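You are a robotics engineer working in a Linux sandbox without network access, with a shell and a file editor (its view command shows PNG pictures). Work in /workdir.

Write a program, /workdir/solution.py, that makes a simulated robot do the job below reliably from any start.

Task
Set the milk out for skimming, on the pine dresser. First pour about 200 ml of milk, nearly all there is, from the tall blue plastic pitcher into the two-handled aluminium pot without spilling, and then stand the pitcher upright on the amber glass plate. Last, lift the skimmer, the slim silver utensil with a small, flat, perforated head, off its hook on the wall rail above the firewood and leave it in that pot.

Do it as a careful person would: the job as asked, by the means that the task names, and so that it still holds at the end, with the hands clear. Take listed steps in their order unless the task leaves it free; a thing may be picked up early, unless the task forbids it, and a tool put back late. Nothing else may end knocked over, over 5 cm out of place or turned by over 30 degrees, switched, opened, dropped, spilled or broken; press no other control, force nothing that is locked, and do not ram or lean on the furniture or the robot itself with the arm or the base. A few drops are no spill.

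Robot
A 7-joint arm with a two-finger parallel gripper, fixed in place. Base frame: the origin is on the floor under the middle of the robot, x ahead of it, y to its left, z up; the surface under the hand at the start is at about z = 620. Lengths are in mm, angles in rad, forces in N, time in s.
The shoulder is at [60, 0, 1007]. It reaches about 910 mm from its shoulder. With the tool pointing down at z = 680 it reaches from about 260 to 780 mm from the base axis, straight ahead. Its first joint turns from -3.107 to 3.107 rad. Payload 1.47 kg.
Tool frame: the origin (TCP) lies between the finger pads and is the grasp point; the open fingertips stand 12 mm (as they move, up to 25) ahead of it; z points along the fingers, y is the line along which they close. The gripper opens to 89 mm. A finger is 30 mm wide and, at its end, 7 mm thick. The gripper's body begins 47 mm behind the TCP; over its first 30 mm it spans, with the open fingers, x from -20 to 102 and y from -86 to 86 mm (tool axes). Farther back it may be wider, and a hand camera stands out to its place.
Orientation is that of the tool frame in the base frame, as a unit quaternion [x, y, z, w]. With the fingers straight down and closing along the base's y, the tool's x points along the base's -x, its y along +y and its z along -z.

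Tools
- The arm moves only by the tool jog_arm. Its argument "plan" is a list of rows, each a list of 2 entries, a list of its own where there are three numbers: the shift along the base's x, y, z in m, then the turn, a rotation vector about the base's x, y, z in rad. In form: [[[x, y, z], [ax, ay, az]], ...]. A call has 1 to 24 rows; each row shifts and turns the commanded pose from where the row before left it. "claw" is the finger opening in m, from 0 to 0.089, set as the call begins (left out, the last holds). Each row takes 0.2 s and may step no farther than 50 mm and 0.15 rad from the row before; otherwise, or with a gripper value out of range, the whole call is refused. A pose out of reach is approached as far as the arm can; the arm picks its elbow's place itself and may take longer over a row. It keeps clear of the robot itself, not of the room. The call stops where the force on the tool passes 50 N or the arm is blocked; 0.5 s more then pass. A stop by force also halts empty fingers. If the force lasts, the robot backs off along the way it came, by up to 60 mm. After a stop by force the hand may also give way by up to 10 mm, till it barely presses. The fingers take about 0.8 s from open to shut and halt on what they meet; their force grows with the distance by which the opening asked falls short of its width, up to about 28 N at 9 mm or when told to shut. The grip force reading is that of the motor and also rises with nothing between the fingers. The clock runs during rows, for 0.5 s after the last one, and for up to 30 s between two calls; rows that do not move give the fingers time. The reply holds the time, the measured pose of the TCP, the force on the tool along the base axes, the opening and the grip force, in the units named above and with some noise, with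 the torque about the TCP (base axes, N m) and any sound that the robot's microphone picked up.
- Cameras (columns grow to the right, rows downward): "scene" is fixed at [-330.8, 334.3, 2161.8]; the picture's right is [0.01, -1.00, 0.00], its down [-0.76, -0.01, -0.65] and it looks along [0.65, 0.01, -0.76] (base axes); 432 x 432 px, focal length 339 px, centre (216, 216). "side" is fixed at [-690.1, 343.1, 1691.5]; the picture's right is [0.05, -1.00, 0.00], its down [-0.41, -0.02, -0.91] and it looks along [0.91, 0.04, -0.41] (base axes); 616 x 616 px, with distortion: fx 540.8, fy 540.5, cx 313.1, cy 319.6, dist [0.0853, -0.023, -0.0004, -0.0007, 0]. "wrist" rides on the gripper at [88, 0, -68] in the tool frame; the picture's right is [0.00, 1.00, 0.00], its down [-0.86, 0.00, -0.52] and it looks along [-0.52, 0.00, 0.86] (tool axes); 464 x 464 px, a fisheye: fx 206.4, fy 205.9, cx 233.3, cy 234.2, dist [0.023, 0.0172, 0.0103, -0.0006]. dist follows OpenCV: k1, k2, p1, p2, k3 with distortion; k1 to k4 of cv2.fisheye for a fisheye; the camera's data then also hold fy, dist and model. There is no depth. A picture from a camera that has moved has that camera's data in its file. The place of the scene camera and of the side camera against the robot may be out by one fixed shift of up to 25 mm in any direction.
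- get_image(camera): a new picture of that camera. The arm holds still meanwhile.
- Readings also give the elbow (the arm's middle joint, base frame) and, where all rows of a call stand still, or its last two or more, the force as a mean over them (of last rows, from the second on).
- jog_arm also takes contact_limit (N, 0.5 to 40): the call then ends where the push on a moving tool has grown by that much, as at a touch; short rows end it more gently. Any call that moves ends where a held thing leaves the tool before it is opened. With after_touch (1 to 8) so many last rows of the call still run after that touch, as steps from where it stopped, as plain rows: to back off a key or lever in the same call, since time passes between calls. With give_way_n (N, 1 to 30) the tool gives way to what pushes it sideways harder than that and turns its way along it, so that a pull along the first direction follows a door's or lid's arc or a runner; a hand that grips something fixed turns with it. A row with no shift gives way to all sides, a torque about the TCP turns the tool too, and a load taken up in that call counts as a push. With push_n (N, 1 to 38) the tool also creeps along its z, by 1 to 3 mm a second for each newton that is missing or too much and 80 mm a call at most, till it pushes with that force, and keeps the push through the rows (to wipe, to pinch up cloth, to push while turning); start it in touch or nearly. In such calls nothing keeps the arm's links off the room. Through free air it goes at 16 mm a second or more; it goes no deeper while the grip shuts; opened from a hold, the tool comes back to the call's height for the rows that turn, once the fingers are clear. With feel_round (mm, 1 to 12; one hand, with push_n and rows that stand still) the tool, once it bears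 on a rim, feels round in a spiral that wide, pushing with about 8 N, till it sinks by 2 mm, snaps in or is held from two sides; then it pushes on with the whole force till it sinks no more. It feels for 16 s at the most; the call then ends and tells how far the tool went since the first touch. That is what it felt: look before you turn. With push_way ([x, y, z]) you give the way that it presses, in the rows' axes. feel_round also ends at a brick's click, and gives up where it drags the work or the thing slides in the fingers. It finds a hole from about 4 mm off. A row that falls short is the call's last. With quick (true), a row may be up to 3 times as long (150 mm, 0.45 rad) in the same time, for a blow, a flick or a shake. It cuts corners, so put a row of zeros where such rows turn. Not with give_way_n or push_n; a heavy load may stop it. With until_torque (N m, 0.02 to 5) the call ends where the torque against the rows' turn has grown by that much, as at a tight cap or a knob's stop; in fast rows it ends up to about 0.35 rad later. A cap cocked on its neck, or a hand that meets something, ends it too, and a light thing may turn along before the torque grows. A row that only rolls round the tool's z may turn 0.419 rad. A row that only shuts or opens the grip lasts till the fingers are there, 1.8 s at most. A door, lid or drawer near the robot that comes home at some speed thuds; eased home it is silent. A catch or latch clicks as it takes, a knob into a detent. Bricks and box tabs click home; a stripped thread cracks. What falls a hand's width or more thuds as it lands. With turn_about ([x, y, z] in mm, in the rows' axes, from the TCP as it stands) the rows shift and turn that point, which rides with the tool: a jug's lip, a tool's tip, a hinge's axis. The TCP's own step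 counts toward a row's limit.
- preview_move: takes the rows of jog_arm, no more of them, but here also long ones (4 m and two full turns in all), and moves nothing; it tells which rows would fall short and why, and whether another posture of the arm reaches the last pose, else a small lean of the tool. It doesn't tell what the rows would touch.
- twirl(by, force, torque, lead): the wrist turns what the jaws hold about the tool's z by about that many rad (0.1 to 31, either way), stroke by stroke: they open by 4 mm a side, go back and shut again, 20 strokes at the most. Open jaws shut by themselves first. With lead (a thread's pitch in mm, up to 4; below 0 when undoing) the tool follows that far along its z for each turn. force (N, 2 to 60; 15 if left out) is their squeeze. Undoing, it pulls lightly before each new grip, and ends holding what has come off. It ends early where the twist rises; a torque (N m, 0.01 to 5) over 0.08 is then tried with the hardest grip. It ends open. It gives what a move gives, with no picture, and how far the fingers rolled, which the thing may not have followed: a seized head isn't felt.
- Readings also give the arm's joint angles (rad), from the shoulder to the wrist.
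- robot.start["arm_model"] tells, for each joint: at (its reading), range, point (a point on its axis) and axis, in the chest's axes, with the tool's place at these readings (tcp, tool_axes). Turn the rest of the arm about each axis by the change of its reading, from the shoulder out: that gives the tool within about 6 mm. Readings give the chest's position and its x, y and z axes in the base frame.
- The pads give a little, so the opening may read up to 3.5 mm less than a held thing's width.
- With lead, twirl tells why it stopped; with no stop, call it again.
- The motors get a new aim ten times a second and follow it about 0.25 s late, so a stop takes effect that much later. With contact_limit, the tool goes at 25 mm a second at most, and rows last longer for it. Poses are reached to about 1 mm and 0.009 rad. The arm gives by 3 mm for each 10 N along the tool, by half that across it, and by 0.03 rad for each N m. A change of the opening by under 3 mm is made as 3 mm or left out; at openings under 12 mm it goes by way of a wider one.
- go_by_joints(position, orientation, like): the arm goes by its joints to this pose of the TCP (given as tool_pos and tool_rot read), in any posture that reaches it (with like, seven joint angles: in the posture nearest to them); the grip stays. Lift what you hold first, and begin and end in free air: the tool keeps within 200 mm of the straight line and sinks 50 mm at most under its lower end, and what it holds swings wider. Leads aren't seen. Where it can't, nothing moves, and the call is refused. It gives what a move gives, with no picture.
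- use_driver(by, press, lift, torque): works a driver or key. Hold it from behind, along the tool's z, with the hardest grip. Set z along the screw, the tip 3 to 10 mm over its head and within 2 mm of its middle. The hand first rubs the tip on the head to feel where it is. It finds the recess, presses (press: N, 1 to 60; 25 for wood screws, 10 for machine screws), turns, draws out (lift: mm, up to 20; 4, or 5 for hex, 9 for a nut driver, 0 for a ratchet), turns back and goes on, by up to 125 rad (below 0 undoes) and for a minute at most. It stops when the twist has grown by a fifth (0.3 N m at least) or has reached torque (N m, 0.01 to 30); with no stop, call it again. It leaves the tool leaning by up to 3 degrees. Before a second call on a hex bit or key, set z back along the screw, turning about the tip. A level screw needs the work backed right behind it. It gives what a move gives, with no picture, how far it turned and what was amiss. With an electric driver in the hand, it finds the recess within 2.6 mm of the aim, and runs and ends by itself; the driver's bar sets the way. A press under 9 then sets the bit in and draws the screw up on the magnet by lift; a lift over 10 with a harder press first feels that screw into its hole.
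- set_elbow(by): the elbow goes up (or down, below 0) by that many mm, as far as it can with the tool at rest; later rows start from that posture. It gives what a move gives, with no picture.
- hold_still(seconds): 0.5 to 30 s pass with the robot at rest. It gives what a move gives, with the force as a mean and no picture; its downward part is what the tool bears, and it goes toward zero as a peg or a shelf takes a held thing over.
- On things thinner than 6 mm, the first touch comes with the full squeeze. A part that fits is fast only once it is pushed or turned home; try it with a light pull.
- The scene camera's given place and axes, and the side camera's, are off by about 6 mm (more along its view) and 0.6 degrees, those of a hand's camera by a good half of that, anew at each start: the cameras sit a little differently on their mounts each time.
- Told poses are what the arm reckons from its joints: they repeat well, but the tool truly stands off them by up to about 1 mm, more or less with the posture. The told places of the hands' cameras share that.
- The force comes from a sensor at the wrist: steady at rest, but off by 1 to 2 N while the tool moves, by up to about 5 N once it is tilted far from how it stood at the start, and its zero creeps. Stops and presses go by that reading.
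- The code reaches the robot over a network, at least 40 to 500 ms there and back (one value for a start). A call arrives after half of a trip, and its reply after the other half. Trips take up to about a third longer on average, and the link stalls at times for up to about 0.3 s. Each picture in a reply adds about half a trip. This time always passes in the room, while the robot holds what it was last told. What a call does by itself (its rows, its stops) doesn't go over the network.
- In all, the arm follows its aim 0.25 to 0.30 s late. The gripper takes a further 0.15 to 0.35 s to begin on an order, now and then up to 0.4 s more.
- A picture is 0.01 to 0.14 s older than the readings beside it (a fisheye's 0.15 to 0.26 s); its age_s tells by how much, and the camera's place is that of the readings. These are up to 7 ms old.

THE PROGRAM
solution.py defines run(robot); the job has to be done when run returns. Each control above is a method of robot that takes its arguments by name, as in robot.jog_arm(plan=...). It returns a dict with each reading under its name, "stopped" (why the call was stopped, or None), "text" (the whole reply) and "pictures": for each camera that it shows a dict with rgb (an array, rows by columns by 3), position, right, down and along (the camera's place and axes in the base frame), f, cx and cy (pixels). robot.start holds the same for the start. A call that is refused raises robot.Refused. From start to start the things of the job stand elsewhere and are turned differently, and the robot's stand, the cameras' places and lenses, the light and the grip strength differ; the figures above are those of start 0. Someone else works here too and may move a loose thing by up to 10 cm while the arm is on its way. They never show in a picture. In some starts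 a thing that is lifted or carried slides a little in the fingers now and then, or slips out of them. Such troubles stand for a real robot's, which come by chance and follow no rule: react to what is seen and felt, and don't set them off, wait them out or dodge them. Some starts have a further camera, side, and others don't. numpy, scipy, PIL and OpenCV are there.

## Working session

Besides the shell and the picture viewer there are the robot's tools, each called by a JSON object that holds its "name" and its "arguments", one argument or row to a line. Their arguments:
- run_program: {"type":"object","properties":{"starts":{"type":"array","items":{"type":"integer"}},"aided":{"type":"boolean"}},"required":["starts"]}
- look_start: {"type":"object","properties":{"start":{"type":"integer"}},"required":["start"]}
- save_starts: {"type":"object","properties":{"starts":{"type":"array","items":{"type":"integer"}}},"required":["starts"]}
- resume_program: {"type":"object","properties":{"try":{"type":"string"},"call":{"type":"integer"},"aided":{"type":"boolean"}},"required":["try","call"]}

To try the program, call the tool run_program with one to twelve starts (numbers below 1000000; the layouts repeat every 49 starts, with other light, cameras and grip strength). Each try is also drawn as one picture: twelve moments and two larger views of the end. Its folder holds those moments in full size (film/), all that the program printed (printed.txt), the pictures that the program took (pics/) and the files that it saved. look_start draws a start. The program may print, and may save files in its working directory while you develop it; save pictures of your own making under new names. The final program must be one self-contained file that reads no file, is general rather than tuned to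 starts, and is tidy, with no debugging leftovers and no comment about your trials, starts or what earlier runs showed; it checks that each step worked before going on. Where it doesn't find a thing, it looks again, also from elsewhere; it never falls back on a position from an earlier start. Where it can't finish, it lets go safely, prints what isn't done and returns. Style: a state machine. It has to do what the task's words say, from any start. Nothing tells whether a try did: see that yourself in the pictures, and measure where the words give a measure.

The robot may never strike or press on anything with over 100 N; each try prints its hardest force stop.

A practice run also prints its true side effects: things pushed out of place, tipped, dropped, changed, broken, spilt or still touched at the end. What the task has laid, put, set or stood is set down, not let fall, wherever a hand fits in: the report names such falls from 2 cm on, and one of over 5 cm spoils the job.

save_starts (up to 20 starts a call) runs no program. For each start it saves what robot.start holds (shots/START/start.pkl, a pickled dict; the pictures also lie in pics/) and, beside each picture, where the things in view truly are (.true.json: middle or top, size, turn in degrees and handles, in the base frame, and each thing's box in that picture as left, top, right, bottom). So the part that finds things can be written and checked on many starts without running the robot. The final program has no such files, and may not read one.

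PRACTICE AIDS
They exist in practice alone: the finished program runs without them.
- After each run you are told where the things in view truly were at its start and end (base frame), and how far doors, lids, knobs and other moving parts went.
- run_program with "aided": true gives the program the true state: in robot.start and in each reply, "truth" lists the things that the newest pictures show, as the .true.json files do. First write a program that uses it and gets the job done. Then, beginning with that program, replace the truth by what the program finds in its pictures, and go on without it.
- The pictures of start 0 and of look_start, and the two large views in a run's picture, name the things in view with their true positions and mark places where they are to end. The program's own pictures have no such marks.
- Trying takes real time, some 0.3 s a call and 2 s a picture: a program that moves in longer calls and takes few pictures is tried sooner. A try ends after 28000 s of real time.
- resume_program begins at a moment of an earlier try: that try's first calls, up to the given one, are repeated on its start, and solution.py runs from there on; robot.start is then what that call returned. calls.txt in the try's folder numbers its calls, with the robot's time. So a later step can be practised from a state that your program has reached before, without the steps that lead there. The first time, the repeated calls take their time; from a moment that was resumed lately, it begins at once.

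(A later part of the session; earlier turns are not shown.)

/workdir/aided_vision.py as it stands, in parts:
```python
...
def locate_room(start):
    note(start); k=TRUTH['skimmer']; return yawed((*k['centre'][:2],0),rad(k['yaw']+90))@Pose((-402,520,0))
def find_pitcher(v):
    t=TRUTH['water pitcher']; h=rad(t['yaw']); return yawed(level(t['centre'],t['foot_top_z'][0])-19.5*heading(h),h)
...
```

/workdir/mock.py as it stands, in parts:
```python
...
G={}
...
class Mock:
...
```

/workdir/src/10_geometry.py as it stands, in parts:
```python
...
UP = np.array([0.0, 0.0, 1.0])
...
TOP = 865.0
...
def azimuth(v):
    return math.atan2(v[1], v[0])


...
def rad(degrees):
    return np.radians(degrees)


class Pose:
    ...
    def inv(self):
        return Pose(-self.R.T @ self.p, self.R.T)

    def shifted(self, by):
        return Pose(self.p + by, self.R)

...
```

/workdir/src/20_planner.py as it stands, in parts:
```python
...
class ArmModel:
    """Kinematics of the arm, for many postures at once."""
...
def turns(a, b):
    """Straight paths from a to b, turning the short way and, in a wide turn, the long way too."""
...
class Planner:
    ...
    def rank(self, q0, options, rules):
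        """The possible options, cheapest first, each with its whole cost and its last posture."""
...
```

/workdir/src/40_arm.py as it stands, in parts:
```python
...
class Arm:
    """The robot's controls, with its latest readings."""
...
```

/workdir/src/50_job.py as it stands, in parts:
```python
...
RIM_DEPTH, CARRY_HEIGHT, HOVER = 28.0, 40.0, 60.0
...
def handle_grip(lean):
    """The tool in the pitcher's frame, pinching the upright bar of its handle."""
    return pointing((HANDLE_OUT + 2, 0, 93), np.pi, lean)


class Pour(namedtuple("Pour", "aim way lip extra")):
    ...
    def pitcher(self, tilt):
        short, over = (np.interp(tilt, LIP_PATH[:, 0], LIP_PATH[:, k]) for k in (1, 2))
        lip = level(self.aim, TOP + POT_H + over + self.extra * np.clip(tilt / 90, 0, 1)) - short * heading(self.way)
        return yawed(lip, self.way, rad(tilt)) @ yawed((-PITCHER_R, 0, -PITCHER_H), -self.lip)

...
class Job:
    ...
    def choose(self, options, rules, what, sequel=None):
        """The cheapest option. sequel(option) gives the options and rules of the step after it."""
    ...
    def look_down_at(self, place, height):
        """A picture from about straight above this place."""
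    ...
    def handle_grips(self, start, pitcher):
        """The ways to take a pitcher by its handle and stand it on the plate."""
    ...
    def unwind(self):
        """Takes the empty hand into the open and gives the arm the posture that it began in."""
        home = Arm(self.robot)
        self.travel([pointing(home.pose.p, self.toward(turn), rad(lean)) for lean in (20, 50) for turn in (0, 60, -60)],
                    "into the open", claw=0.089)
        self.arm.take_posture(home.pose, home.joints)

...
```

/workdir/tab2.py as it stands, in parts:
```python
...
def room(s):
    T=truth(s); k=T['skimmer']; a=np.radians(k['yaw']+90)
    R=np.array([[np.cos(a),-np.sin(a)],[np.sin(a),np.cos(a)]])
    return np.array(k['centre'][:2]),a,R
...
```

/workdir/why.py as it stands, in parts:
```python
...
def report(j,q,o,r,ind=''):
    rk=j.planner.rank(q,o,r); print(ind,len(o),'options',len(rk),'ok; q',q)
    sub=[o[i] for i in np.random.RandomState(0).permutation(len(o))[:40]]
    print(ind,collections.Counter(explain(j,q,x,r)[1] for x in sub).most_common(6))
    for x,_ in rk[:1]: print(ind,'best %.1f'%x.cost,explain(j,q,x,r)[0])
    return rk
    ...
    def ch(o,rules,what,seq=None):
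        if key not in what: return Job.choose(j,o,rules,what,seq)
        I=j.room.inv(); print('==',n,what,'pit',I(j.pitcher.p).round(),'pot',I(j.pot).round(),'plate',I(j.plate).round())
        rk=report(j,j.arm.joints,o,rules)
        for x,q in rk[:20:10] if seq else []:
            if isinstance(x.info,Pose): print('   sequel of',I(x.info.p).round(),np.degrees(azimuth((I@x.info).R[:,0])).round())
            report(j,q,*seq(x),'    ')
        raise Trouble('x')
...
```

```bash
cd /workdir && cat src/40_arm.py src/50_job.py
```

```text
# ---------------------------------------------------------------- the robot

STILL = [[0, 0, 0], [0, 0, 0]]


class Trouble(Exception):
    """A step has not worked."""


class Arm:
    """The robot's controls, with its latest readings."""

    def __init__(self, robot):
        self.robot, self.reply = robot, robot.start
        self.mount_error = np.zeros(3)

    @property
    def pose(self):
        return Pose(self.reply["tool_pos"], Rotation.from_quat(self.reply["tool_rot"]).as_matrix())

    @property
    def joints(self):
        return np.array(self.reply["joint angles"], float)

    @property
    def opening(self):
        return self.reply["gripper_width"]

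    def jog(self, rows, **options):
        """Sends the rows; False if the arm was stopped on its way."""
        for i in range(0, len(rows), 24):
            self.reply = self.robot.jog_arm(plan=rows[i:i + 24], **options)
            if self.reply["stopped"]:
                return False
        return True

    def attempt(self, path, step=40.0, turn=0.12, **options):
        """Moves through these poses, by at most step (mm) and turn (rad) a row; False if stopped."""
        p, R = densify([self.pose, *path], step, turn)
        spins = Rotation.from_matrix(R[1:] @ R[:-1].transpose(0, 2, 1)).as_rotvec()
        return self.jog([[d.tolist(), w.tolist()] for d, w in zip(np.diff(p, axis=0) / 1000, spins)], **options)

    def follow(self, path, step=40.0, turn=0.12, **options):
        if not self.attempt(path, step, turn, **options):
            raise Trouble(f"the arm stopped: {self.reply['stopped']}")

    def settle(self, goal):
        """Takes out what is left of the error after a move."""
        if np.linalg.norm(self.pose.p - goal.p) > 0.8 or np.linalg.norm(self.pose.turn_to(goal)) > 0.008:
            self.follow([goal], 10.0, 0.05)

    def take_posture(self, pose, joints):
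        self.reply = self.robot.go_by_joints(position=pose.p.tolist(), like=joints.tolist(),
                                             orientation=Rotation.from_matrix(pose.R).as_quat().tolist())

    def set_opening(self, mm):
        self.jog([STILL] * 6, claw=mm / 1000)

    def wait(self, seconds):
        self.reply = self.robot.hold_still(seconds=seconds)

    def load(self, count):
        """The downward force on the tool. Its offset changes with each move, so many are averaged."""
        forces = []
        for i in range(count):
            self.jog([[[0, 0, 0.001 * (-1) ** i], [0, 0, 0]]] + [STILL] * 3)
            forces.append(-self.reply.get("mean force", self.reply["wrist_force"])[2])
        return float(np.mean(forces))

    def look(self, camera="wrist"):
        picture = self.robot.get_image(camera=camera)["pictures"][camera]
        return View(picture, self.pose, self.opening, self.mount_error) if camera == "wrist" else View(picture)


# ---------------------------------------------------------------- grips and paths

MILK_ML, NEWTON_PER_ML = 200.0, 0.0101
RIM_DEPTH, CARRY_HEIGHT, HOVER = 28.0, 40.0, 60.0
WEIGH_TILT = 55.0
# By tilt (degrees): how far the lip stays short of the pot's middle, and how high over its rim.
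LIP_PATH = np.array([(0, 140, 57), (30, 108, 57), (45, 78, 57), (60, 32, 57), (75, 27, 47), (90, 22, 33),
                     (110, 15, 33)], float)
# The ring's way off its hook: out from the wall, up, and the skimmer's swing (degrees).
UNHOOK_PATH = ((0, 7, 3), (12, 10.5, 10), (15.5, 13.5, 13), (18.5, 17.5, 14), (20.5, 22, 14), (24, 25, 14),
               (34, 30, 13), (55, 30, 8))


def rim_grip(around, side, lean):
    """The tool in the pitcher's frame, pinching its wall from above."""
    radius = PITCHER_R - 2.8 - 4.0 * abs(lean)
    return pointing(radius * heading(around) + (PITCHER_H - RIM_DEPTH) * UP, around + side * np.pi / 2, lean)


def handle_grip(lean):
    """The tool in the pitcher's frame, pinching the upright bar of its handle."""
    return pointing((HANDLE_OUT + 2, 0, 93), np.pi, lean)


class Pour(namedtuple("Pour", "aim way lip extra")):
    """Tipping the pitcher toward the azimuth way, over the place lip of its rim, into a pot at aim."""

    def pitcher(self, tilt):
        short, over = (np.interp(tilt, LIP_PATH[:, 0], LIP_PATH[:, k]) for k in (1, 2))
        lip = level(self.aim, TOP + POT_H + over + self.extra * np.clip(tilt / 90, 0, 1)) - short * heading(self.way)
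        return yawed(lip, self.way, rad(tilt)) @ yawed((-PITCHER_R, 0, -PITCHER_H), -self.lip)

    def path(self, grip, first, last, every=5.0):
        tilts = np.linspace(first, last, math.ceil(abs(last - first) / every) + 1)
        return [self.pitcher(t) @ grip for t in tilts]


def leaning_skimmer(pot, way, lean, spin):
    """The skimmer's poses over the pot, in it, and on its floor with the bar leaning on the rim toward way."""
    turned = yawed((0, 0, 0), way, lean) @ yawed((0, 0, 0), spin) @ Pose(-SKIMMER_HEAD_R * UP)
    face = abs(turned.R[2, 0])
    height = POT_FLOOR + SKIMMER_HEAD_R * math.sqrt(1 - face ** 2) + 4 * face
    out = POT_R - 2 - 9 / math.cos(lean) - (POT_H - height) * math.tan(lean)
    return [turned.shifted(level(pot, TOP + height + up) + r * heading(way))
            for r, up in ((min(out, 5), POT_H + 25), (min(out, 5), 40), (out, 14), (out, 0))]


# ---------------------------------------------------------------- the job

class Job:
    """A state machine: each state is a method that does one step, checks it and names the next."""

    def __init__(self, robot):
        self.robot, self.arm, self.model = robot, Arm(robot), ArmModel(robot.start)
        self.room = self.planner = None
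        self.pitcher = self.pot = self.plate = self.skimmer = None
        self.holding = self.grip = self.put_back = self.pouring = None
        self.poured = 0.0
        self.done = {"pour the milk": False, "stand the pitcher on the plate": False,
                     "leave the skimmer in the pot": False}

    def run(self):
        state, troubles = self.find_room, 0
        while state:
            try:
                state = state()
            except (Trouble, self.robot.Refused) as trouble:
                print(f"{state.__name__}: {trouble}")
                raise

    # ---- helpers

    def toward(self, degrees):
        """The azimuth that lies this far to the left of the way to the wall."""
        return azimuth(self.room.R[:, 0]) + rad(degrees)

    def drums(self, pitcher):
        """The loose things on the dresser as obstacles, with a pitcher in this pose."""
        drums = []
        if self.pot is not None:
            drums += [Drum(self.pot, POT_R - 4, POT_R, TOP, TOP + POT_H),
                      Drum(self.pot, POT_R, POT_HANDLE_R, TOP + 95, TOP + POT_H - 6)]
        if self.plate is not None:
            drums.append(Drum(self.plate, -100, PLATE_R + 4, TOP, TOP + PLATE_H))
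        if pitcher is not None:
            foot = pitcher.p[2]
            drums += [Drum(pitcher.p, -100, PITCHER_R, foot, foot + PITCHER_H),
                      Drum(pitcher((70, 0, 0)), -100, 20, foot + HANDLE_BOTTOM, foot + HANDLE_TOP + 5)]
        return drums

    def choose(self, options, rules, what, sequel=None):
        """The cheapest option. sequel(option) gives the options and rules of the step after it."""
        best, tried = None, set()
        for option, q in self.planner.rank(self.arm.joints, options, rules):
            if not sequel:
                return option
            if best and (best.cost < option.cost + 4 or len(tried) > 12) or len(tried) > 50:
                break
            if id(option.info) in tried:
                continue
            tried.add(id(option.info))
            for following, _ in self.planner.rank(q, *sequel(option))[:1]:
                if not best or option.cost + following.cost < best.cost:
                    best = option._replace(cost=option.cost + following.cost)
        if not best:
            raise Trouble(f"no clear way {what}")
        return best

    def travel(self, goals, what, **options):
        """Takes the empty hand to one of these poses, the first ones being preferred."""
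        ways = [Option(0.3 * i, [path]) for i, goal in enumerate(goals)
                for path in self.planner.routes(self.arm.pose, goal)]
        way = self.choose(ways, [Rules(self.drums(self.pitcher), balls=OPEN_HAND_BALLS)], what)
        self.arm.follow(way.legs[0][1:], **options)

    def look_down_at(self, place, height):
        """A picture from about straight above this place."""
        out = azimuth(place - self.model.shoulder)
        goals = []
        for turn, lean in itertools.product((0, -35, 35, -70), (32, 45)):
            pose = pointing((0, 0, 0), out + rad(turn), rad(lean))
            goals.append(pose.shifted(level(place, height) - pose(CAMERA_AT)))
        self.travel(goals, "to look from above", claw=0.089)
        return self.arm.look()

    def lower(self, goal, early, beyond):
        """Lowers the load to the pose goal and on till it touches; returns how high over goal that was."""
        self.arm.follow([goal.shifted(early * UP)], 12.0, 0.06)
        self.arm.attempt([goal.shifted(-beyond * UP)], 2.5, contact_limit=2.5)
        return self.arm.pose.p[2] - goal.p[2]

    def check_hold(self, low, high):
        if not low <= self.arm.opening <= high:
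            raise Trouble(f"the fingers stand {self.arm.opening:.1f} mm apart")

    # ---- states

    def find_room(self):
        self.room = locate_room(self.robot.start)
        self.planner = Planner(self.model, self.room)
        return self.survey

    def survey(self):
        goals = [pointing(self.room((10, 260, 1190)), self.toward(turn), rad(lean))
                 for turn, lean in ((20, 32), (45, 32), (70, 32), (0, 32), (45, 45))]
        self.travel(goals, "to look at the dresser", claw=0.089)
        view = self.arm.look()
        self.arm.look("scene")
        self.pitcher, self.pot, self.plate = find_pitcher(view), find_pot(view), find_plate(view)
        return self.take_by_rim

    def pours(self, start, grip):
        """The ways to pour with this grip, from the tool's pose start."""
        around, camera = azimuth(grip.p), grip.R[:, 0]
        side = np.sign(camera @ heading(around + np.pi / 2))
        options = []
        for gap, way, (aside, extra) in itertools.product((120, 145, 105, 170), range(-135, -14, 15),
                                                          ((0, 0), (18, 0), (0, 20), (18, 20))):
            lip = around - side * rad(gap)
            if abs(wrap(lip)) < rad(50):
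                continue
            pour = Pour(self.pot - aside * self.room.R[:, 0], self.toward(way), lip, extra)
            tipping = pour.path(grip, 0, 90, 15.0)
            options += [Option(0.06 * (aside + extra), [path, tipping], pour) for path in turns(start, tipping[0])]
        return options, [self.carry_rules(grip)] * 2

    def carry_rules(self, grip):
        return Rules(self.drums(None), load=grip.inv()(PITCHER_POINTS))

    def plan_rim_grip(self):
        options = []
        for around, side, lean in itertools.product(range(45, 316, 15), (1, -1), (0, 12, -12, 22, -22)):
            grip = rim_grip(rad(around), side, rad(lean))
            goal = self.pitcher @ grip
            options += [Option((lean / 10) ** 2, [path, [path[-1], goal, goal.shifted(CARRY_HEIGHT * UP)]], grip)
                        for path in turns(self.arm.pose, goal.shifted((HOVER + 10) * UP))]
        rules = [Rules(self.drums(self.pitcher), balls=OPEN_HAND_BALLS), Rules(self.drums(None))]
        return self.choose(options, rules, "to take the pitcher and pour", lambda o: self.pours(o.legs[1][-1], o.info))

    def take_by_rim(self):
        self.pitcher = find_pitcher(self.look_down_at(self.pitcher.p, TOP + 390))
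        plan = self.plan_rim_grip()
        self.arm.follow(plan.legs[0][1:], claw=0.05)
        seen = find_pitcher(self.arm.look())
        if apart(seen.p, self.pitcher.p) > 7:
            self.pitcher = seen
            return self.take_by_rim
        goal = plan.legs[1][1]
        self.arm.follow([goal], 10.0, contact_limit=6)
        self.arm.set_opening(0)
        self.check_hold(2.0, 13.0)
        self.holding, self.grip, self.put_back = "pitcher", plan.info, self.pitcher
        self.arm.look()
        self.arm.follow([goal.shifted(CARRY_HEIGHT * UP)], 10.0)
        self.check_hold(2.0, 13.0)
        self.arm.look()
        return self.bring_to_pot

    def bring_to_pot(self):
        plan = self.choose(*self.pours(self.arm.pose, self.grip), "to pour")
        self.pouring = plan.info
        self.arm.follow(plan.legs[0][1:], 20.0, 0.1)
        self.arm.look()
        self.arm.look("scene")
        self.check_hold(2.0, 13.0)
        self.arm.follow(self.pouring.path(self.grip, 0, WEIGH_TILT)[1:], 20.0, 0.09)
        pot = find_pot(self.arm.look())
        self.check_hold(2.0, 13.0)
        if apart(pot, self.pot) > 15:
            self.pot = pot
            self.arm.follow(self.pouring.path(self.grip, WEIGH_TILT, 0)[1:], 20.0, 0.09)
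            return self.bring_to_pot
        return self.pour

    def tip_to(self, tilt):
        """Tips the pitcher slowly this far, lets the milk run and tips it back."""
        self.arm.follow(self.pouring.path(self.grip, WEIGH_TILT, 64, 3.0)[1:], 20.0, 0.06)
        self.arm.follow(self.pouring.path(self.grip, 64, tilt, 0.6)[1:], 20.0, 0.03)
        self.arm.wait(4.0)
        self.arm.follow(self.pouring.path(self.grip, tilt, WEIGH_TILT, 2.5)[1:], 20.0, 0.06)

    def pour(self):
        self.tip_to(88)
        self.arm.follow(self.pouring.path(self.grip, WEIGH_TILT, 0)[1:], 20.0, 0.09)
        self.done["pour the milk"] = True
        return self.park

    def park(self):
        """Stands the pitcher on the dresser with its handle to the room: only a flat hand fits under the shelf."""
        self.arm.look()
        self.check_hold(2.0, 13.0)
        here, bare, places = self.arm.pose, Rules(self.drums(None)), []
        for x, y, turn in itertools.product(range(70, 221, 25), range(70, 461, 26), (-10, 10, 30, 50)):
            pitcher = yawed(self.room((x, y, TOP)), self.toward(180 + turn))
            free = min(apart(pitcher.p, self.pot) - POT_HANDLE_R, apart(pitcher.p, self.plate) - PLATE_R) - PITCHER_R
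            reach = apart((pitcher @ self.grip).p, self.model.shoulder)
            if free > 5:
                places.append(((max(0, 40 - free) / 15) ** 2 + (max(0, reach - 590) / 40) ** 2, pitcher))
        crowding = sum(self.planner.crowding([pitcher @ grip for _, pitcher in places], bare)
                       for grip in (self.grip, handle_grip(rad(48))))
        options = []
        for i in np.argsort(crowding + [cost for cost, _ in places])[:40]:
            cost, pitcher = places[i]
            goal = pitcher @ self.grip
            for rise in (0, 70):
                over = goal.shifted((CARRY_HEIGHT + rise) * UP)
                there = here.shifted(level(pitcher.p - (here @ self.grip.inv()).p, rise))
                options += [Option(cost + rise / 70, [[here, *way], [over, goal, goal.shifted((HOVER + 10) * UP)]], pitcher)
                            for way in turns(there, over) + turns(here.shifted(rise * UP), over)]
        plan = self.choose(options, [self.carry_rules(self.grip), Rules(self.drums(None))], "to set the pitcher down",
                           lambda o: self.handle_grips(o.legs[1][-1], o.info))
        self.arm.follow(plan.legs[0][1:], 25.0, 0.12)
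        self.lower(plan.legs[1][1], 12, 8)
        self.arm.set_opening(40)
        self.holding, self.pitcher = None, plan.info
        self.arm.follow([plan.legs[1][2]], 15.0)
        return self.take_by_handle

    def stands(self, start, grip):
        """The ways to stand the pitcher on the plate with this grip, from the tool's pose start."""
        options = []
        for turn, short in itertools.product(range(-15, 61, 15), (0, 8)):
            goal = yawed(level(self.plate, TOP + 7) - short * self.room.R[:, 0], self.toward(180 + turn)) @ grip
            over, back = goal.shifted(30 * UP), goal.shifted(-60 * goal.R[:, 2] + 5 * UP)
            before = goal.shifted(38 * UP - 110 * heading(self.toward(turn)))
            options.append(Option(short / 6, [[start, before, over], [over, goal, back]]))
        return options

    def handle_grips(self, start, pitcher):
        """The ways to take a pitcher by its handle and stand it on the plate."""
        options = []
        for lean, via in itertools.product((48, 40, 32, 58, 68), (0, 60)):
            grip = handle_grip(rad(lean))
            goal = pitcher @ grip
            near, lifted = goal.shifted(-HOVER * goal.R[:, 2]), goal.shifted(CARRY_HEIGHT * UP)
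            for approach in turns(start, near.shifted(via * UP - 0.5 * via * goal.R[:, 2])):
                options += [Option(o.cost + abs(lean - 48) / 20, [approach + [near], [near, goal, lifted], *o.legs], grip)
                            for o in self.stands(lifted, grip)]
        return options, [Rules(self.drums(pitcher))] + [Rules(self.drums(None))] * 3

    def take_by_handle(self):
        self.pitcher = find_pitcher(self.look_down_at(self.pitcher.p, TOP + 390))
        plan = self.choose(*self.handle_grips(self.arm.pose, self.pitcher), "to take the handle")
        self.arm.follow(plan.legs[0][1:], claw=0.045)
        seen = find_pitcher(self.arm.look())
        if apart(seen.p, self.pitcher.p) > 7:
            self.pitcher = seen
            return self.take_by_handle
        _, goal, lifted = plan.legs[1]
        self.arm.follow([goal], 10.0, contact_limit=6)
        self.arm.set_opening(0)
        self.check_hold(4.0, 14.0)
        self.holding, self.grip, self.put_back = "pitcher", plan.info, self.pitcher
        self.arm.look()
        self.arm.follow([lifted], 10.0)
        self.check_hold(4.0, 14.0)
        self.arm.look()
        return self.stand_on_plate

    def stand_on_plate(self):
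        rules = [self.carry_rules(self.grip), Rules(self.drums(None))]
        plan = self.choose(self.stands(self.arm.pose, self.grip), rules, "to the plate")
        for pose in plan.legs[0][1:]:
            self.arm.follow([pose], 20.0, 0.1)
            plate = find_plate(self.arm.look())
            self.check_hold(4.0, 14.0)
            if apart(plate, self.plate) > 8:
                self.plate = plate
                return self.stand_on_plate
        _, goal, back = plan.legs[1]
        self.lower(goal, 12, 10)
        self.arm.set_opening(40)
        self.holding, self.pitcher = None, goal @ self.grip.inv()
        self.arm.follow([back], 12.0)
        self.arm.look()
        self.arm.follow([back.shifted(-70 * self.room.R[:, 0])], 25.0)
        self.done["stand the pitcher on the plate"] = True
        return self.find_skimmer

    def unwind(self):
        """Takes the empty hand into the open and gives the arm the posture that it began in."""
        home = Arm(self.robot)
        self.travel([pointing(home.pose.p, self.toward(turn), rad(lean)) for lean in (20, 50) for turn in (0, 60, -60)],
                    "into the open", claw=0.089)
        self.arm.take_posture(home.pose, home.joints)

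    def find_skimmer(self):
        self.unwind()
        goals = [pointing(self.room((x, y, z)), self.toward(turn), rad(lean))
                 for x, y, z, turn, lean in ((170, -470, 1440, -10, 100), (170, -470, 1440, -10, 80), (130, -420, 1420, -20, 95))]
        self.travel(goals, "to look at the rail", claw=0.089)
        self.skimmer = find_skimmer(self.arm.look())
        return self.take_skimmer

    def unhooking(self, grip):
        ring_at = self.skimmer((0, 0, SKIMMER_RING - SKIMMER_TIP))
        return [Pose(ring_at, self.skimmer.R) @ yawed((-out, 0, up), 0, rad(swing))
                @ Pose((0, 0, SKIMMER_TIP - SKIMMER_RING)) @ grip for out, up, swing in UNHOOK_PATH]

    def take_skimmer(self):
        options = []
        for height, lean, turn in itertools.product(range(270, 149, -12), range(80, 121, 8), (0, -10, -18)):
            grip = pointing((0, 0, height), 0, rad(lean)) @ Pose((0, 0, -8))
            twisted = yawed((0, 0, 0), rad(turn)) @ grip
            goal = self.skimmer @ twisted
            near = goal.shifted(-70 * goal.R[:, 2])
            cost = ((270 - height) / 50) ** 2 + ((lean - 80) / 20) ** 2 + (turn / 14) ** 2
            options.append(Option(cost, [[self.arm.pose, near], [near, goal, *self.unhooking(twisted)]], (grip, twisted)))
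        plan = self.choose(options, [Rules([], balls=OPEN_HAND_BALLS), Rules([], (WALL, SHELVES))], "to take the skimmer",
                           lambda o: self.insertions(o.legs[1][-1], o.info[0]))
        near, goal, *off_hook = plan.legs[1]
        self.arm.follow([near])
        self.arm.look()
        self.arm.follow([goal], 12.0, claw=0.05)
        self.arm.settle(goal)
        self.arm.look()
        self.arm.set_opening(0)
        self.check_hold(9.0, 22.0)
        self.holding, self.grip = "skimmer", plan.info[0]
        self.arm.look()
        self.arm.follow(off_hook, 6.0, 0.04, contact_limit=6)
        self.check_hold(9.0, 22.0)
        self.arm.look()
        return self.bring_skimmer

    def insertions(self, start, grip):
        """The ways to lean the skimmer in the pot, from the tool's pose start."""
        bare = Rules(self.drums(self.pitcher))
        loaded = bare._replace(load=grip.inv()(SKIMMER_POINTS))
        costs, paths = [], []
        for facing, spin, lean in itertools.product(range(-30, 121, 15), range(-135, 181, 45), (42, 34, 27, 20)):
            costs.append((42 - lean) / 14 + 1.5 * abs(math.sin(rad(spin))))
            paths.append([p @ grip for p in leaning_skimmer(self.pot, self.toward(facing - spin), rad(lean), rad(spin))])
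        crowding = sum(self.planner.crowding([path[k] for path in paths], rules)
                       for k, rules in ((0, loaded), (2, loaded), (3, bare)))
        away, options = start.shifted(-70 * self.room.R[:, 0] - 30 * UP), []
        for i in np.argsort(crowding + costs)[:50]:
            above, inside, near, rest = paths[i]
            back = rest.shifted(10 * UP - 55 * rest.R[:, 2])
            turned = Rotation.from_rotvec(away.turn_to(above) / 2).as_matrix() @ away.R
            for x in (60, 170):
                via = Pose(self.room((x, -150, (away.p[2] + above.p[2]) / 2 + 20)), turned)
                options.append(Option(costs[i], [[start, away], [away, via, above.shifted(20 * UP), above],
                                                 [above, inside, near], [near, rest, back]], rest @ grip.inv()))
        return options, [Rules([], (WALL, SHELVES)), loaded, loaded, bare]

    def bring_skimmer(self):
        plan = self.choose(*self.insertions(self.arm.pose, self.grip), "to the pot")
        self.arm.follow(plan.legs[0][1:] + plan.legs[1][1:], 30.0, 0.1)
        self.arm.look("scene")
        pot = find_pot(self.arm.look())
        self.check_hold(9.0, 22.0)
        if apart(pot, self.pot) > 8:
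            self.pot = pot
            return self.bring_skimmer
        (_, inside, near), (_, rest, back) = plan.legs[2:]
        self.arm.follow([inside], 15.0, 0.06)
        self.arm.look()
        self.lower(rest, 14, 12)
        self.arm.look()
        self.arm.set_opening(40)
        self.holding = None
        self.arm.follow([back], 12.0)
        self.arm.look()
        self.look_down_at(self.pot, TOP + 450)
        self.done["leave the skimmer in the pot"] = True
        return None


def run(robot):
    Job(robot).run()
```

```bash
cd /workdir && cat mock.py why.py aided_vision.py exp_tail.py dbg_tail.py logs.py tab2.py cam.py mont.py tr.sh
```

```text
"""Kinematic stand-in for the robot: checks the planning on the saved layouts."""
import sys,time,io,contextlib
G={}
exec(''.join(open(f).read() for f in ['src/10_geometry.py','src/20_planner.py','aided_vision.py','src/40_arm.py','src/50_job.py']),G); globals().update(G)
import tab2
from mont import load
np.set_printoptions(precision=2,suppress=True,linewidth=170)
class Mock:
    class Refused(Exception): pass
    def __init__(s,n):
        s.start=load(n); s.start['truth']=list(tab2.truth(n).values()); s.m=ArmModel(s.start); s.q=np.array(s.m.at)[None]; s.w=89; s.calls=0; s.pics=0
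    def rep(s,**k):
        p,R,_,_=s.m.forward(s.q); s.calls+=1
        return {'tool_pos':p[0],'tool_rot':Rotation.from_matrix(R[0]).as_quat(),'joint angles':s.q[0],'gripper_width':s.w,'stopped':None,'wrist_force':[0,0,0],**k}
    def jog_arm(s,plan,claw=None,**k):
        if claw is not None: s.w=claw*1000 or 10
        p,R,_,_=s.m.forward(s.q)
        for d,w in plan:
            assert np.linalg.norm(d)<=.05 and np.linalg.norm(w)<=.15
            for _ in range(3):
                p=p+np.array(d)*1000/3; R=Rotation.from_rotvec(np.array(w)/3).as_matrix()@R
                for _ in range(2): s.q,off=s.m.step_toward(s.q,p,R)
        return s.rep()
    def go_by_joints(s,like,**k): s.q=np.array([like]); return s.rep()
    def hold_still(s,seconds): return s.rep()
    def get_image(s,camera): s.pics+=1; return {'pictures':{camera:None}}
class J(Job):
    def choose(s,o,r,what,*a):
        c=Job.choose(s,o,r,what,*a)
        if ('look' not in what and 'open' not in what) or c.cost>2: s.out.append(f'{what.split()[-1][:4]} {c.cost:.0f}'+(f' L{np.degrees(np.arccos(c.info.R[2,2])):.0f} way{np.degrees(wrap(azimuth(c.info.R[:,2])-s.toward(0))):.0f} face{np.degrees(wrap(azimuth(c.info.R[:,0])-s.toward(0))):.0f}' if what=='to the pot' else ''))
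        return c
    def plan_rim_grip(s):
        c=Job.plan_rim_grip(s); s.out.append(f'lean{np.degrees(np.arccos(-c.info.R[2,2])):.0f}'); return c
    def park(s):
        n=Job.park(s); G['TRUTH']['water pitcher']=dict(centre=s.pitcher((19.5,0,70)),yaw=np.degrees(azimuth(s.pitcher.R[:,0])),foot_top_z=[TOP,0]); return n
    def bring_skimmer(s):
        s.out.append(f'[h{s.grip.p[2]:.0f} l{np.degrees(np.arccos(-s.grip.R[2,2])):.0f}]'); return Job.bring_skimmer(s)
if __name__=='__main__':
  for n in [int(x) for x in sys.argv[1:]] or range(49):
    t0=time.time(); r=Mock(n); G['TRUTH'].clear(); j=J(r); j.out=[]
    try:
        with contextlib.redirect_stdout(io.StringIO()): j.run()
    except Trouble as e: j.out.append('FAIL '+str(e)+str(r.q[0]))
    print(n,' '.join(j.out),f'{time.time()-t0:.0f}s',flush=True)
"""why.py layout what-substring : explains the costs of one planning step"""
from mock import *
import collections
NAMES=['elbow','upper','wrist','wristA','wristB','fore90','fore180','fore270']
def explain(j,q,option,rules):
    out=[]; q=q[None].copy(); P=j.planner
    for li,(leg,r) in enumerate(zip(option.legs,rules)):
        p,R=densify(leg,30.,.1); worst=(1e9,''); lw=(1e9,''); sl=(9,0); miss=0; sp=0
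        for k in range(1,len(p)):
            old=q
            for _ in range(4): q,off=P.model.step_toward(q,p[k:k+1],R[k:k+1])
            sp=max(sp,np.abs(q-old).max()); miss=max(miss,off[0]); c,rr=P.model.balls(q,r.balls)
            obs=[(f'box{FURNITURE.index(b)}',lambda x,b=b:box_distance(P.room.inv()(x),b)) for b in r.boxes]+[(f'drum{d.outer:.0f}',lambda x,d=d:drum_distance(x,d)) for d in r.drums+MAST]
            for name,f in obs:
                g=f(c[0])-rr; i=g.argmin(); worst=min(worst,(g[i],f'{name}/{NAMES[i] if i<8 else "hand%d"%(i-8)}'))
                if r.load is not None: lw=min(lw,(f(p[k]+r.load@R[k].T).min(),name))
            t=np.minimum(q-P.model.limits[:,0],P.model.limits[:,1]-q)[0]; sl=min(sl,(t.min(),t.argmin()+1))
            if worst[0]<5 or lw[0]<4 or sl[0]<.04 or miss>1.5:
                return out,f'leg{li} '+(worst[1] if worst[0]<5 else 'load '+lw[1] if lw[0]<4 else f'joint{sl[1]}' if sl[0]<.04 else 'reach')
        out.append(f'leg{li}: {worst[1]} {worst[0]:.0f} load {min(lw[0],99):.0f} j{sl[1]} {sl[0]:.2f} v{sp:.2f}')
    return out,None
def report(j,q,o,r,ind=''):
    rk=j.planner.rank(q,o,r); print(ind,len(o),'options',len(rk),'ok; q',q)
    sub=[o[i] for i in np.random.RandomState(0).permutation(len(o))[:40]]
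    print(ind,collections.Counter(explain(j,q,x,r)[1] for x in sub).most_common(6))
    for x,_ in rk[:1]: print(ind,'best %.1f'%x.cost,explain(j,q,x,r)[0])
    return rk
if __name__=='__main__':
  for arg in sys.argv[1:]:
    n,key=arg.split(':'); r=Mock(int(n)); G['TRUTH'].clear(); j=J(r); j.out=[]
    def ch(o,rules,what,seq=None):
        if key not in what: return Job.choose(j,o,rules,what,seq)
        I=j.room.inv(); print('==',n,what,'pit',I(j.pitcher.p).round(),'pot',I(j.pot).round(),'plate',I(j.plate).round())
        rk=report(j,j.arm.joints,o,rules)
        for x,q in rk[:20:10] if seq else []:
            if isinstance(x.info,Pose): print('   sequel of',I(x.info.p).round(),np.degrees(azimuth((I@x.info).R[:,0])).round())
            report(j,q,*seq(x),'    ')
        raise Trouble('x')
    j.choose=ch
    try: j.run()
    except Trouble: pass

# ---- practice only: the true state in place of vision
import pickle
CAMERA_AT=np.array([88.,0,-68])
TRUTH={}; LOG=[]
class View:
    def __init__(s,picture,tool=None,opening=None,mount_error=None): s.picture=picture
def note(reply):
    for t in reply.get('truth') or []:
        o=TRUTH.get(t['name']); TRUTH[t['name']]=t
def locate_room(start):
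    note(start); k=TRUTH['skimmer']; return yawed((*k['centre'][:2],0),rad(k['yaw']+90))@Pose((-402,520,0))
def find_pitcher(v):
    t=TRUTH['water pitcher']; h=rad(t['yaw']); return yawed(level(t['centre'],t['foot_top_z'][0])-19.5*heading(h),h)
def find_pot(v): return level(TRUTH['milk boiler']['centre'],TOP)
def find_plate(v): return level(TRUTH['amber plate']['centre'],TOP)
def find_skimmer(v):
    t=TRUTH['skimmer']; return yawed(level(t['centre'],SKIMMER_TIP),rad(t['yaw']+90))

def _pour(self):
    self.tip_to(85); self.arm.look(); self.arm.wait(3)
    self.arm.follow(self.pouring.path(self.grip, WEIGH_TILT, 0)[1:], 20.0, 0.09)
    return self.park
Job.pour=_pour
_bs=Job.bring_skimmer
def bring_skimmer(self):
    try: return _bs(self)
    finally: self.arm.look('scene')
Job.bring_skimmer=bring_skimmer


# ---- practice only: logs every call and picture
import pickle, sys, time, traceback
_run = run
class _Proxy:
    def __init__(s, robot):
        s._r = robot; s.Refused = robot.Refused; s.start = robot.start; s.log = []; s.trace = []; s.last = robot.start; s.n = 0
        s.seen = {}
        s._pics(robot.start, 'start')
    def _pics(s, rep, tag):
        if 'note' in globals(): note(rep)
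        for cam, pic in (rep.get('pictures') or {}).items():
            pic = dict(pic); pic['png'] = cv2.imencode('.png', pic.pop('rgb'))[1]
            s.log.append(dict(tag=tag, cam=cam, pic=pic, call=s.n, truth=rep.get('truth'), tool_pos=s.last['tool_pos'], tool_rot=s.last['tool_rot'],
                              w=s.last['gripper_width'], q=s.last['joint angles']))
        for t in rep.get('truth') or []:
            if t['name'] not in ('water pitcher', 'milk boiler', 'amber plate', 'skimmer'): continue
            o = s.seen.get(t['name']); s.seen[t['name']] = t
            if not o or np.abs(np.subtract(o['centre'], t['centre'])).max() > 1.5:
                s.trace.append(f"      truth {t['name']} {t['centre']} yaw {t.get('yaw')} tilt {t.get('tilt')} z {t.get('foot_top_z')}")
    def __getattr__(s, name):
        f = getattr(s._r, name)
        def call(**k):
            tags = [fr.name for fr in traceback.extract_stack()[:-1] if fr.name not in ('run', '<module>', 'jog', 'attempt', 'look', '_run', '_run_code', '_run_module_as_main', 'follow')]
            tag = '/'.join(tags[-2:])
            rep = f(**k); s.n += 1
            if 'tool_pos' in rep: s.last = rep
            opt = {a: b for a, b in k.items() if a != 'plan'}
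            s.trace.append(f"{s.n} t{rep.get('t', 0):.0f} {tag} {name[:3]}{len(k.get('plan', []))} {opt or ''} p{np.round(s.last['tool_pos'])} w{s.last['gripper_width']} g{s.last['grasp_force']} F{s.last.get('mean force', s.last['wrist_force'])} T{s.last['ft_torque']} {rep.get('stopped') or ''} {rep.get('sound') or ''}"
                           + (' ' + ' | '.join(l for l in rep['text'].split('\n') if any(x in l for x in ('sound', 'heard', 'short', 'left', 'slip', 'slid'))) if 'text' in rep else ''))
            s._pics(rep, tag)
            return rep
        return call
def run(robot):
    P = _Proxy(robot); t0 = time.process_time()
    try:
        _run(P)
    except Exception:
        print(' < '.join(f'{f.name}:{f.lineno}' for f in traceback.extract_tb(sys.exc_info()[2])[:2:-1]), repr(sys.exc_info()[1]))
    finally:
        print(f'calls {P.n} pics {len(P.log)} cpu {time.process_time() - t0:.0f} t {P.last["t"]}')
        pickle.dump(dict(log=P.log, start={k: v for k, v in robot.start.items() if k != 'pictures'}), open('log.pkl', 'wb'))
        open('trace.txt', 'w').write('\n'.join(P.trace) + '\n')
import pickle,cv2,numpy as np,glob
from mont import mont,save
def loadrun(d):
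    if not d.startswith('runs'): d=sorted(glob.glob(f'/workdir/runs/{int(d):03d}_*'))[0]
    D=pickle.load(open(d+'/log.pkl','rb'))
    for e in D['log']: e['pic']['rgb']=cv2.imdecode(e['pic'].pop('png'),1)
    D['start']['pictures']={e['cam']:e['pic'] for e in D['log'] if e['tag']=='start'}
    return D['start'],D['log']
if __name__=='__main__':
    import sys
    _,L=loadrun(sys.argv[1]); sc=float(sys.argv[3]); idx=[int(i) for i in sys.argv[4:]] or [i for i,e in enumerate(L) if e['cam']=='wrist']
    save('v/a.png',mont([cv2.resize(L[i]['pic']['rgb'],None,fx=sc,fy=sc,interpolation=cv2.INTER_CUBIC if sc>1 else cv2.INTER_AREA) for i in idx],int(sys.argv[2]),[f"{i} {L[i]['tag'].split('/')[-1]}" for i in idx]))
import pickle,json,glob,os,numpy as np
from mont import *
def truth(s):
    T={}
    for f in glob.glob(f'/workdir/shots/{s}/pics/*.true.json'):
        for t in json.load(open(f))['things']: T[t['name']]=t
    return T
def room(s):
    T=truth(s); k=T['skimmer']; a=np.radians(k['yaw']+90)
    R=np.array([[np.cos(a),-np.sin(a)],[np.sin(a),np.cos(a)]])
    return np.array(k['centre'][:2]),a,R
if __name__=='__main__':
  for s in range(49):
    T=truth(s);o,a,R=room(s)
    f=lambda p:(R.T@(np.array(p[:2])-o)).round().astype(int).tolist()
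    w=lambda y:int((y-np.degrees(a)+180)%360-180)
    P=T['water pitcher'];B=T['milk boiler'];A=T['amber plate']
    sh=np.array([60,0])
    print(s,'rob',f([60,0]),int(-np.degrees(a)),'pit',f(P['centre']),w(P['yaw']),'pot',f(B['centre']),w(B['yaw']),'plate',f(A['centre']),w(A['yaw']),'r',[int(np.linalg.norm(np.array(t['centre'][:2])-sh)) for t in (P,B,A)], 'h-rel',int((P['yaw']-np.degrees(np.arctan2(P['centre'][1],P['centre'][0]-60))+180)%360-180))
import numpy as np, cv2
class Cam:
    def __init__(s,pic):
        s.rgb=pic['rgb']; s.o=np.array(pic['position'],float)
        A=np.column_stack([pic['right'],pic['down'],pic['along']]).astype(float); u,_,vt=np.linalg.svd(A); s.A=u@vt
        s.f=np.array([pic['f'],pic.get('fy',pic['f'])]); s.c=np.array([pic['cx'],pic['cy']]); s.model=pic.get('model'); s.k=np.array(pic.get('dist',[0]*5),float)
    def project(s,P):
        q=(np.asarray(P,float)-s.o)@s.A; k=s.k
        if s.model=='fisheye':
            r=np.hypot(q[...,0],q[...,1]); t=np.arctan2(r,q[...,2]); t2=t*t
            g=t*(1+t2*(k[0]+t2*(k[1]+t2*(k[2]+t2*k[3]))))/np.maximum(r,1e-9); xy=q[...,:2]*g[...,None]
        else:
            xy=q[...,:2]/np.maximum(q[...,2:],1e-6); r2=(xy**2).sum(-1,keepdims=True); xy=xy*(1+r2*(k[0]+r2*k[1]))
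        return xy*s.f+s.c
    def ray(s,uv):
        xy=(np.asarray(uv,float)-s.c)/s.f; k=s.k
        if s.model=='fisheye':
            rd=np.maximum(np.linalg.norm(xy,axis=-1),1e-9); t=rd.copy()
            for _ in range(12): t2=t*t; t=rd/(1+t2*(k[0]+t2*(k[1]+t2*(k[2]+t2*k[3]))))
            q=np.concatenate([xy*(np.sin(t)/rd)[...,None],np.cos(t)[...,None]],-1)
        else:
            u=xy.copy()
            for _ in range(8): r2=(u**2).sum(-1,keepdims=True); u=xy/(1+r2*(k[0]+r2*k[1]))
            q=np.concatenate([u,np.ones_like(u[...,:1])],-1); q/=np.linalg.norm(q,axis=-1,keepdims=True)
        return q@s.A.T
    def plane(s,o,eu,ev,us,vs):
        P=np.asarray(o,float)+us[None,:,None]*np.asarray(eu,float)+vs[:,None,None]*np.asarray(ev,float)
        uv=s.project(P).astype(np.float32)
        return cv2.remap(s.rgb,uv[...,0],uv[...,1],cv2.INTER_CUBIC)
def tri(cams,uvs):
    A=np.zeros((3,3));b=np.zeros(3)
    for c,uv in zip(cams,uvs):
        d=c.ray(np.array(uv,float));M=np.eye(3)-np.outer(d,d);A+=M;b+=M@c.o
    P=np.linalg.solve(A,b); return P,[np.round(c.project(P)-uv,1) for c,uv in zip(cams,uvs)]
def grid(im,us,vs,step):
    im=im.copy()
    for i in range(1,len(us)):
        if np.floor(us[i]/step)!=np.floor(us[i-1]/step):
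            im[:,i]=im[:,i]*0.7+np.array([0,75,0]); cv2.putText(im,str(int(round(us[i]/step)*step)),(i+1,im.shape[0]-3),0,0.35,(0,255,0),1)
    for i in range(1,len(vs)):
        if np.floor(vs[i]/step)!=np.floor(vs[i-1]/step):
            im[i]=im[i]*0.7+np.array([0,75,0]); cv2.putText(im,str(int(round(vs[i]/step)*step)),(1,i-1),0,0.35,(0,255,0),1)
    return im
import pickle,sys,numpy as np,cv2
def mont(imgs,cols,labels=None):
    h=max(i.shape[0] for i in imgs);w=max(i.shape[1] for i in imgs)
    rows=(len(imgs)+cols-1)//cols
    M=np.zeros((rows*h,cols*w,3),np.uint8)
    for k,i in enumerate(imgs):
        i=np.ascontiguousarray(i)
        if i.ndim==2: i=np.dstack([i]*3)
        if labels: cv2.putText(i,str(labels[k]),(4,16),0,0.55,(255,255,0),2)
        M[k//cols*h:k//cols*h+i.shape[0],k%cols*w:k%cols*w+i.shape[1]]=i
    return M
def save(p,im): cv2.imwrite(p,im[...,::-1] if im.ndim==3 else im)
def load(s): return pickle.load(open(f'/workdir/shots/{s}/start.pkl','rb'))
if __name__=='__main__':
    cam=sys.argv[1]; ss=[int(x) for x in sys.argv[3:]]
    save(f'v/m_{cam}.png',mont([load(s)['pictures'][cam]['rgb'].copy() for s in ss],int(sys.argv[2]),ss))
#!/bin/bash
# tr.sh rundir from to : compact trace
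grep -v -E "get0|load jog" $1/trace.txt | sed -E "s/ +/ /g; s/\.0,/,/g; s/\.0\]/]/g; s/stopped in row/STOP/; s/the force on the tool changed.*/touch/; s/contact_limit/cl/; s/_run_module_as_main.//" | awk -v a=$2 -v b=$3 '/^[0-9]/{n=$1} n>=a&&n<=b' | cut -c1-${4:-150}
```

View /workdir/start0/pics/000_scene.png

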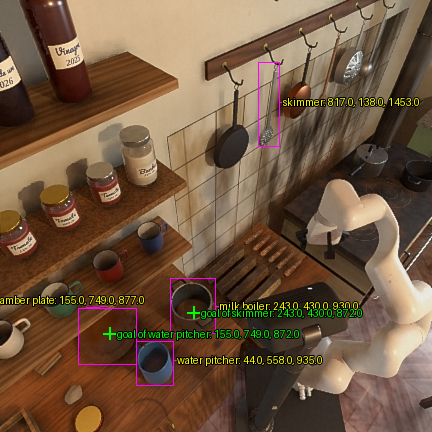

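```bash
cd /workdir && python - <<'E'
import re
s=open('src/50_job.py').read()
s=s.replace('''            for following, _ in self.planner.rank(q, *sequel(option))[:1]:
''','''            for following, _ in self.planner.rank(self.home.joints if afresh else q, *sequel(option))[:1]:
''').replace("def choose(self, options, rules, what, sequel=None):","def choose(self, options, rules, what, sequel=None, afresh=False):")
s=s.replace("self.robot, self.arm, self.model = robot, Arm(robot), ArmModel(robot.start)","self.robot, self.arm, self.home, self.model = robot, Arm(robot), Arm(robot), ArmModel(robot.start)")
s=s.replace('''                           lambda o: self.handle_grips(o.legs[1][-1], o.info))''','''                           lambda o: self.handle_grips(self.home.pose, o.info), True)''')
s=s.replace('''        for lean, via in itertools.product((48, 40, 32, 58, 68), (0, 60)):
            grip = handle_grip(rad(lean))
            goal = pitcher @ grip
            near, lifted = goal.shifted(-HOVER * goal.R[:, 2]), goal.shifted(CARRY_HEIGHT * UP)
            for approach in turns(start, near.shifted(via * UP - 0.5 * via * goal.R[:, 2])):
''','''        for lean in (48, 40, 32, 58, 68):
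            grip = handle_grip(rad(lean))
            goal = pitcher @ grip
            near, lifted = goal.shifted(-HOVER * goal.R[:, 2]), goal.shifted(CARRY_HEIGHT * UP)
            for approach in turns(start, near.shifted(70 * UP - 30 * goal.R[:, 2])):
''')
s=s.replace('''        self.pitcher = find_pitcher(self.look_down_at(self.pitcher.p, TOP + 390))
        plan = self.choose(*self.handle_grips''','''        self.unwind()
        plan = self.choose(*self.handle_grips''')
s=s.replace('''        home = Arm(self.robot)
''','''        home = self.home
''')
open('src/50_job.py','w').write(s)
s=open('why.py').read()
s=s.replace("def ch(o,rules,what,seq=None):","def ch(o,rules,what,seq=None,afresh=False):").replace("Job.choose(j,o,rules,what,seq)","Job.choose(j,o,rules,what,seq,afresh)").replace("report(j,q,*seq(x),'    ')","report(j,j.home.joints if afresh else q,*seq(x),'    ')")
open('why.py','w').write(s)
E
export OMP_NUM_THREADS=1; (python mock.py 17 2 0 12 > m1.txt 2>&1 &) ; python mock.py 35 48 1 27 > m2.txt 2>&1; sleep 3; cat m1.txt m2.txt
```

```text
17 pour 6 lean0 pour 1 FAIL no clear way to set the pitcher down[ 0.65 -0.08  1.01  1.93  0.08  1.26 -0.03] 8s
2 pour 8 lean12 pour 2 down 7 hand 7 plat 1 skim 23 [h208 l104] pot 11 L34 way150 face100 18s
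0 pour 6 lean0 pour 1 FAIL no clear way to set the pitcher down[ 0.76  0.06  0.91  1.83 -0.05  1.27 -0.41] 9s
35 pour 5 lean0 pour 1 FAIL no clear way to set the pitcher down[ 0.94 -0.17  0.71  2.01  0.11  1.26 -0.49] 10s
48 pour 7 lean0 pour 3 FAIL no clear way to set the pitcher down[ 0.77  0.42  0.94  1.51 -0.34  1.38 -0.88] 8s
1 pour 9 lean12 pour 3 down 16 hand 10 plat 4 open 7 skim 8 [h220 l104] pot 1 L34 way90 face90 6s
27 pour 16 lean0 pour 10 FAIL no clear way to set the pitcher down[ 0.51 -0.14  1.24  1.92  0.14  1.27  0.04] 9s
```

```bash
cd /workdir && export OMP_NUM_THREADS=1; python why.py 17:down 0:down 48:down 27:down 2>&1 | cut -c1-260
```

```text
== 17 to set the pitcher down pit [182. 448. 865.] pot [141.  70. 865.] plate [363. 380. 865.]
 160 options 160 ok; q [ 0.65 -0.08  1.01  1.93  0.08  1.26 -0.03]
 [(None, 40)]
 best 0.1 ['leg0: drum12/fore180 72 load 23 j4 1.23 v0.10', 'leg1: box0/hand0 85 load 99 j4 1.28 v0.06']
   sequel of [ 70. 330. 865.] -130.0
     120 options 0 ok; q [ 0.96 -0.67 -0.46  1.74 -0.3   2.   -2.68]
     [('leg0 drum12/wristA', 18), ('leg0 joint7', 18), ('leg0 joint2', 4)]
   sequel of [120. 356. 865.] -150.0
     120 options 0 ok; q [ 0.96 -0.67 -0.46  1.74 -0.3   2.   -2.68]
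     [('leg0 joint7', 18), ('leg0 drum12/wristA', 17), ('leg0 drum12/fore90', 5)]
park: x
== 0 to set the pitcher down pit [133. 320. 865.] pot [203.  92. 865.] plate [366. 380. 865.]
 320 options 108 ok; q [ 0.76  0.06  0.91  1.83 -0.05  1.27 -0.41]
 [(None, 22), ('leg0 joint7', 13), ('leg0 load drum118', 5)]
 best 0.2 ['leg0: box2/hand8 61 load 23 j7 1.34 v0.10', 'leg1: box2/hand8 42 load 99 j4 1.33 v0.08']
   sequel of [120. 330. 865.] -130.0
     120 options 0 ok; q [ 0.94 -0.67 -0.46  1.74 -0.3   2.   -2.71]
     [('leg0 joint7', 18), ('leg0 drum12/fore90', 15), ('leg1 drum12/fore90', 7)]
   sequel of [ 70. 330. 865.] -170.0
     120 options 0 ok; q [ 0.94 -0.67 -0.46  1.74 -0.3   2.   -2.71]
     [('leg0 joint7', 18), ('leg0 drum12/wristA', 15), ('leg0 joint2', 7)]
park: x
== 48 to set the pitcher down pit [124. 318. 865.] pot [157.  88. 865.] plate [346. 410. 865.]
 160 options 160 ok; q [ 0.77  0.42  0.94  1.51 -0.34  1.38 -0.88]
 [(None, 40)]
 best 0.0 ['leg0: box2/hand12 49 load 38 j4 1.54 v0.03', 'leg1: box2/hand5 55 load 99 j4 1.48 v0.07']
   sequel of [120. 304. 865.] -150.0
     120 options 0 ok; q [ 0.95 -0.67 -0.46  1.74 -0.3   2.   -2.69]
     [('leg0 drum12/wristA', 18), ('leg0 joint7', 18), ('leg0 joint2', 4)]
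   sequel of [120. 304. 865.] -170.0
     120 options 0 ok; q [ 0.95 -0.67 -0.46  1.74 -0.3   2.   -2.69]
     [('leg0 drum12/wristA', 18), ('leg0 joint7', 18), ('leg0 joint2', 4)]
park: x
== 27 to set the pitcher down pit [ 81. 244. 865.] pot [114. 102. 865.] plate [295. 329. 865.]
 160 options 159 ok; q [ 0.51 -0.14  1.24  1.92  0.14  1.27  0.04]
 [(None, 40)]
 best 0.5 ['leg0: drum12/fore180 33 load 30 j4 1.24 v0.10', 'leg1: box0/hand0 85 load 99 j4 1.39 v0.06']
   sequel of [ 70. 382. 865.] -130.0
     120 options 0 ok; q [ 0.92 -0.67 -0.46  1.74 -0.3   2.   -2.73]
     [('leg0 joint7', 18), ('leg0 drum12/wristA', 17), ('leg0 drum12/fore90', 5)]
   sequel of [ 70. 460. 865.] -130.0
     120 options 0 ok; q [ 0.92 -0.67 -0.46  1.74 -0.3   2.   -2.73]
     [('leg0 drum12/wristA', 17), ('leg0 joint7', 14), ('leg0 drum12/fore90', 5), ('leg0 drum12/hand12', 4)]
park: x
```

```bash
cd /workdir && export OMP_NUM_THREADS=1; cat > t1.py <<'E'
from mock import *
for n in (0,17,27,2,1,12,3,4):
    r=Mock(n); G['TRUTH'].clear(); room=locate_room(r.start); m=r.m
    I=room.inv()
    if n==0: print((m.points-m.tcp)@m.tool, m.limits.T, m.points)
    print(n,'shoulder',I(m.shoulder).round(),'mast',I(np.array([-115,175,0.])).round(),'yaw',np.degrees(azimuth(I.R[:,0])).round())
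E
python t1.py; grep -n -i "meet\|out of reach" runs/010_start0/trace.txt | head -3 | cut -c1-400
```

```text
[[ 266.44    2.03  222.69]
 [ 266.44    2.03  222.69]
 [ 374.61 -143.1    -7.78]
 [ 333.79 -127.31  -36.87]
 [  69.14  -31.66 -246.83]
 [  69.14  -31.66 -246.83]
 [   0.01    0.06 -149.8 ]] [[-3.05 -2.02 -3.05 -0.05 -3.05 -1.66 -3.05]
 [ 3.05  2.06  3.05  3.16  3.05  3.11  3.05]] [[  59.8   -0.1 1006.9]
 [  59.8   -0.1 1006.9]
 [ -47.9 -146.  1237.1]
 [  -7.1 -130.2 1266.2]
 [ 257.5  -34.5 1476.2]
 [ 257.5  -34.5 1476.2]
 [ 326.5   -2.4 1379.2]]
0 shoulder [-231.  -82. 1007.] mast [-231.  165.    0.] yaw -45.0
17 shoulder [-231.  -82. 1007.] mast [-231.  165.    0.] yaw -45.0
27 shoulder [-231.  -83. 1007.] mast [-231.  165.    0.] yaw -45.0
2 shoulder [-264. -140. 1007.] mast [-439.   35.    0.] yaw 0.0
1 shoulder [-214. -190. 1007.] mast [-389.  -15.    0.] yaw 0.0
12 shoulder [-231.  -82. 1007.] mast [-231.  165.    0.] yaw -45.0
3 shoulder [-214. -190. 1007.] mast [-389.  -15.    0.] yaw 0.0
4 shoulder [-214. -140. 1007.] mast [-389.   35.    0.] yaw 0.0
182:149 t310 _run_module_as_main/take_by_handle jog11 {'claw': 0.045} p[ -67.  464. 1099.] w45.2 g0.1 F[-0.4, 0.7, -0.1] T[-0.04, -0.03, -0.08]   out of reach, approached as far as the arm can: row 6 (row 6: the arm would meet the robot's body; short by 4.0 mm and 0.017 rad)
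184:151 t315 _run_module_as_main/take_by_handle jog13 {'contact_limit': 6} p[ -61.  478. 1044.] w45.2 g0.1 F[-0.3, -0.2, -0.1] T[0.02, -0.03, -0.02]   out of reach, approached as far as the arm can: row 7 (row 7: the arm would meet the robot's body; short by 9.0 mm and 0.035 rad)
```

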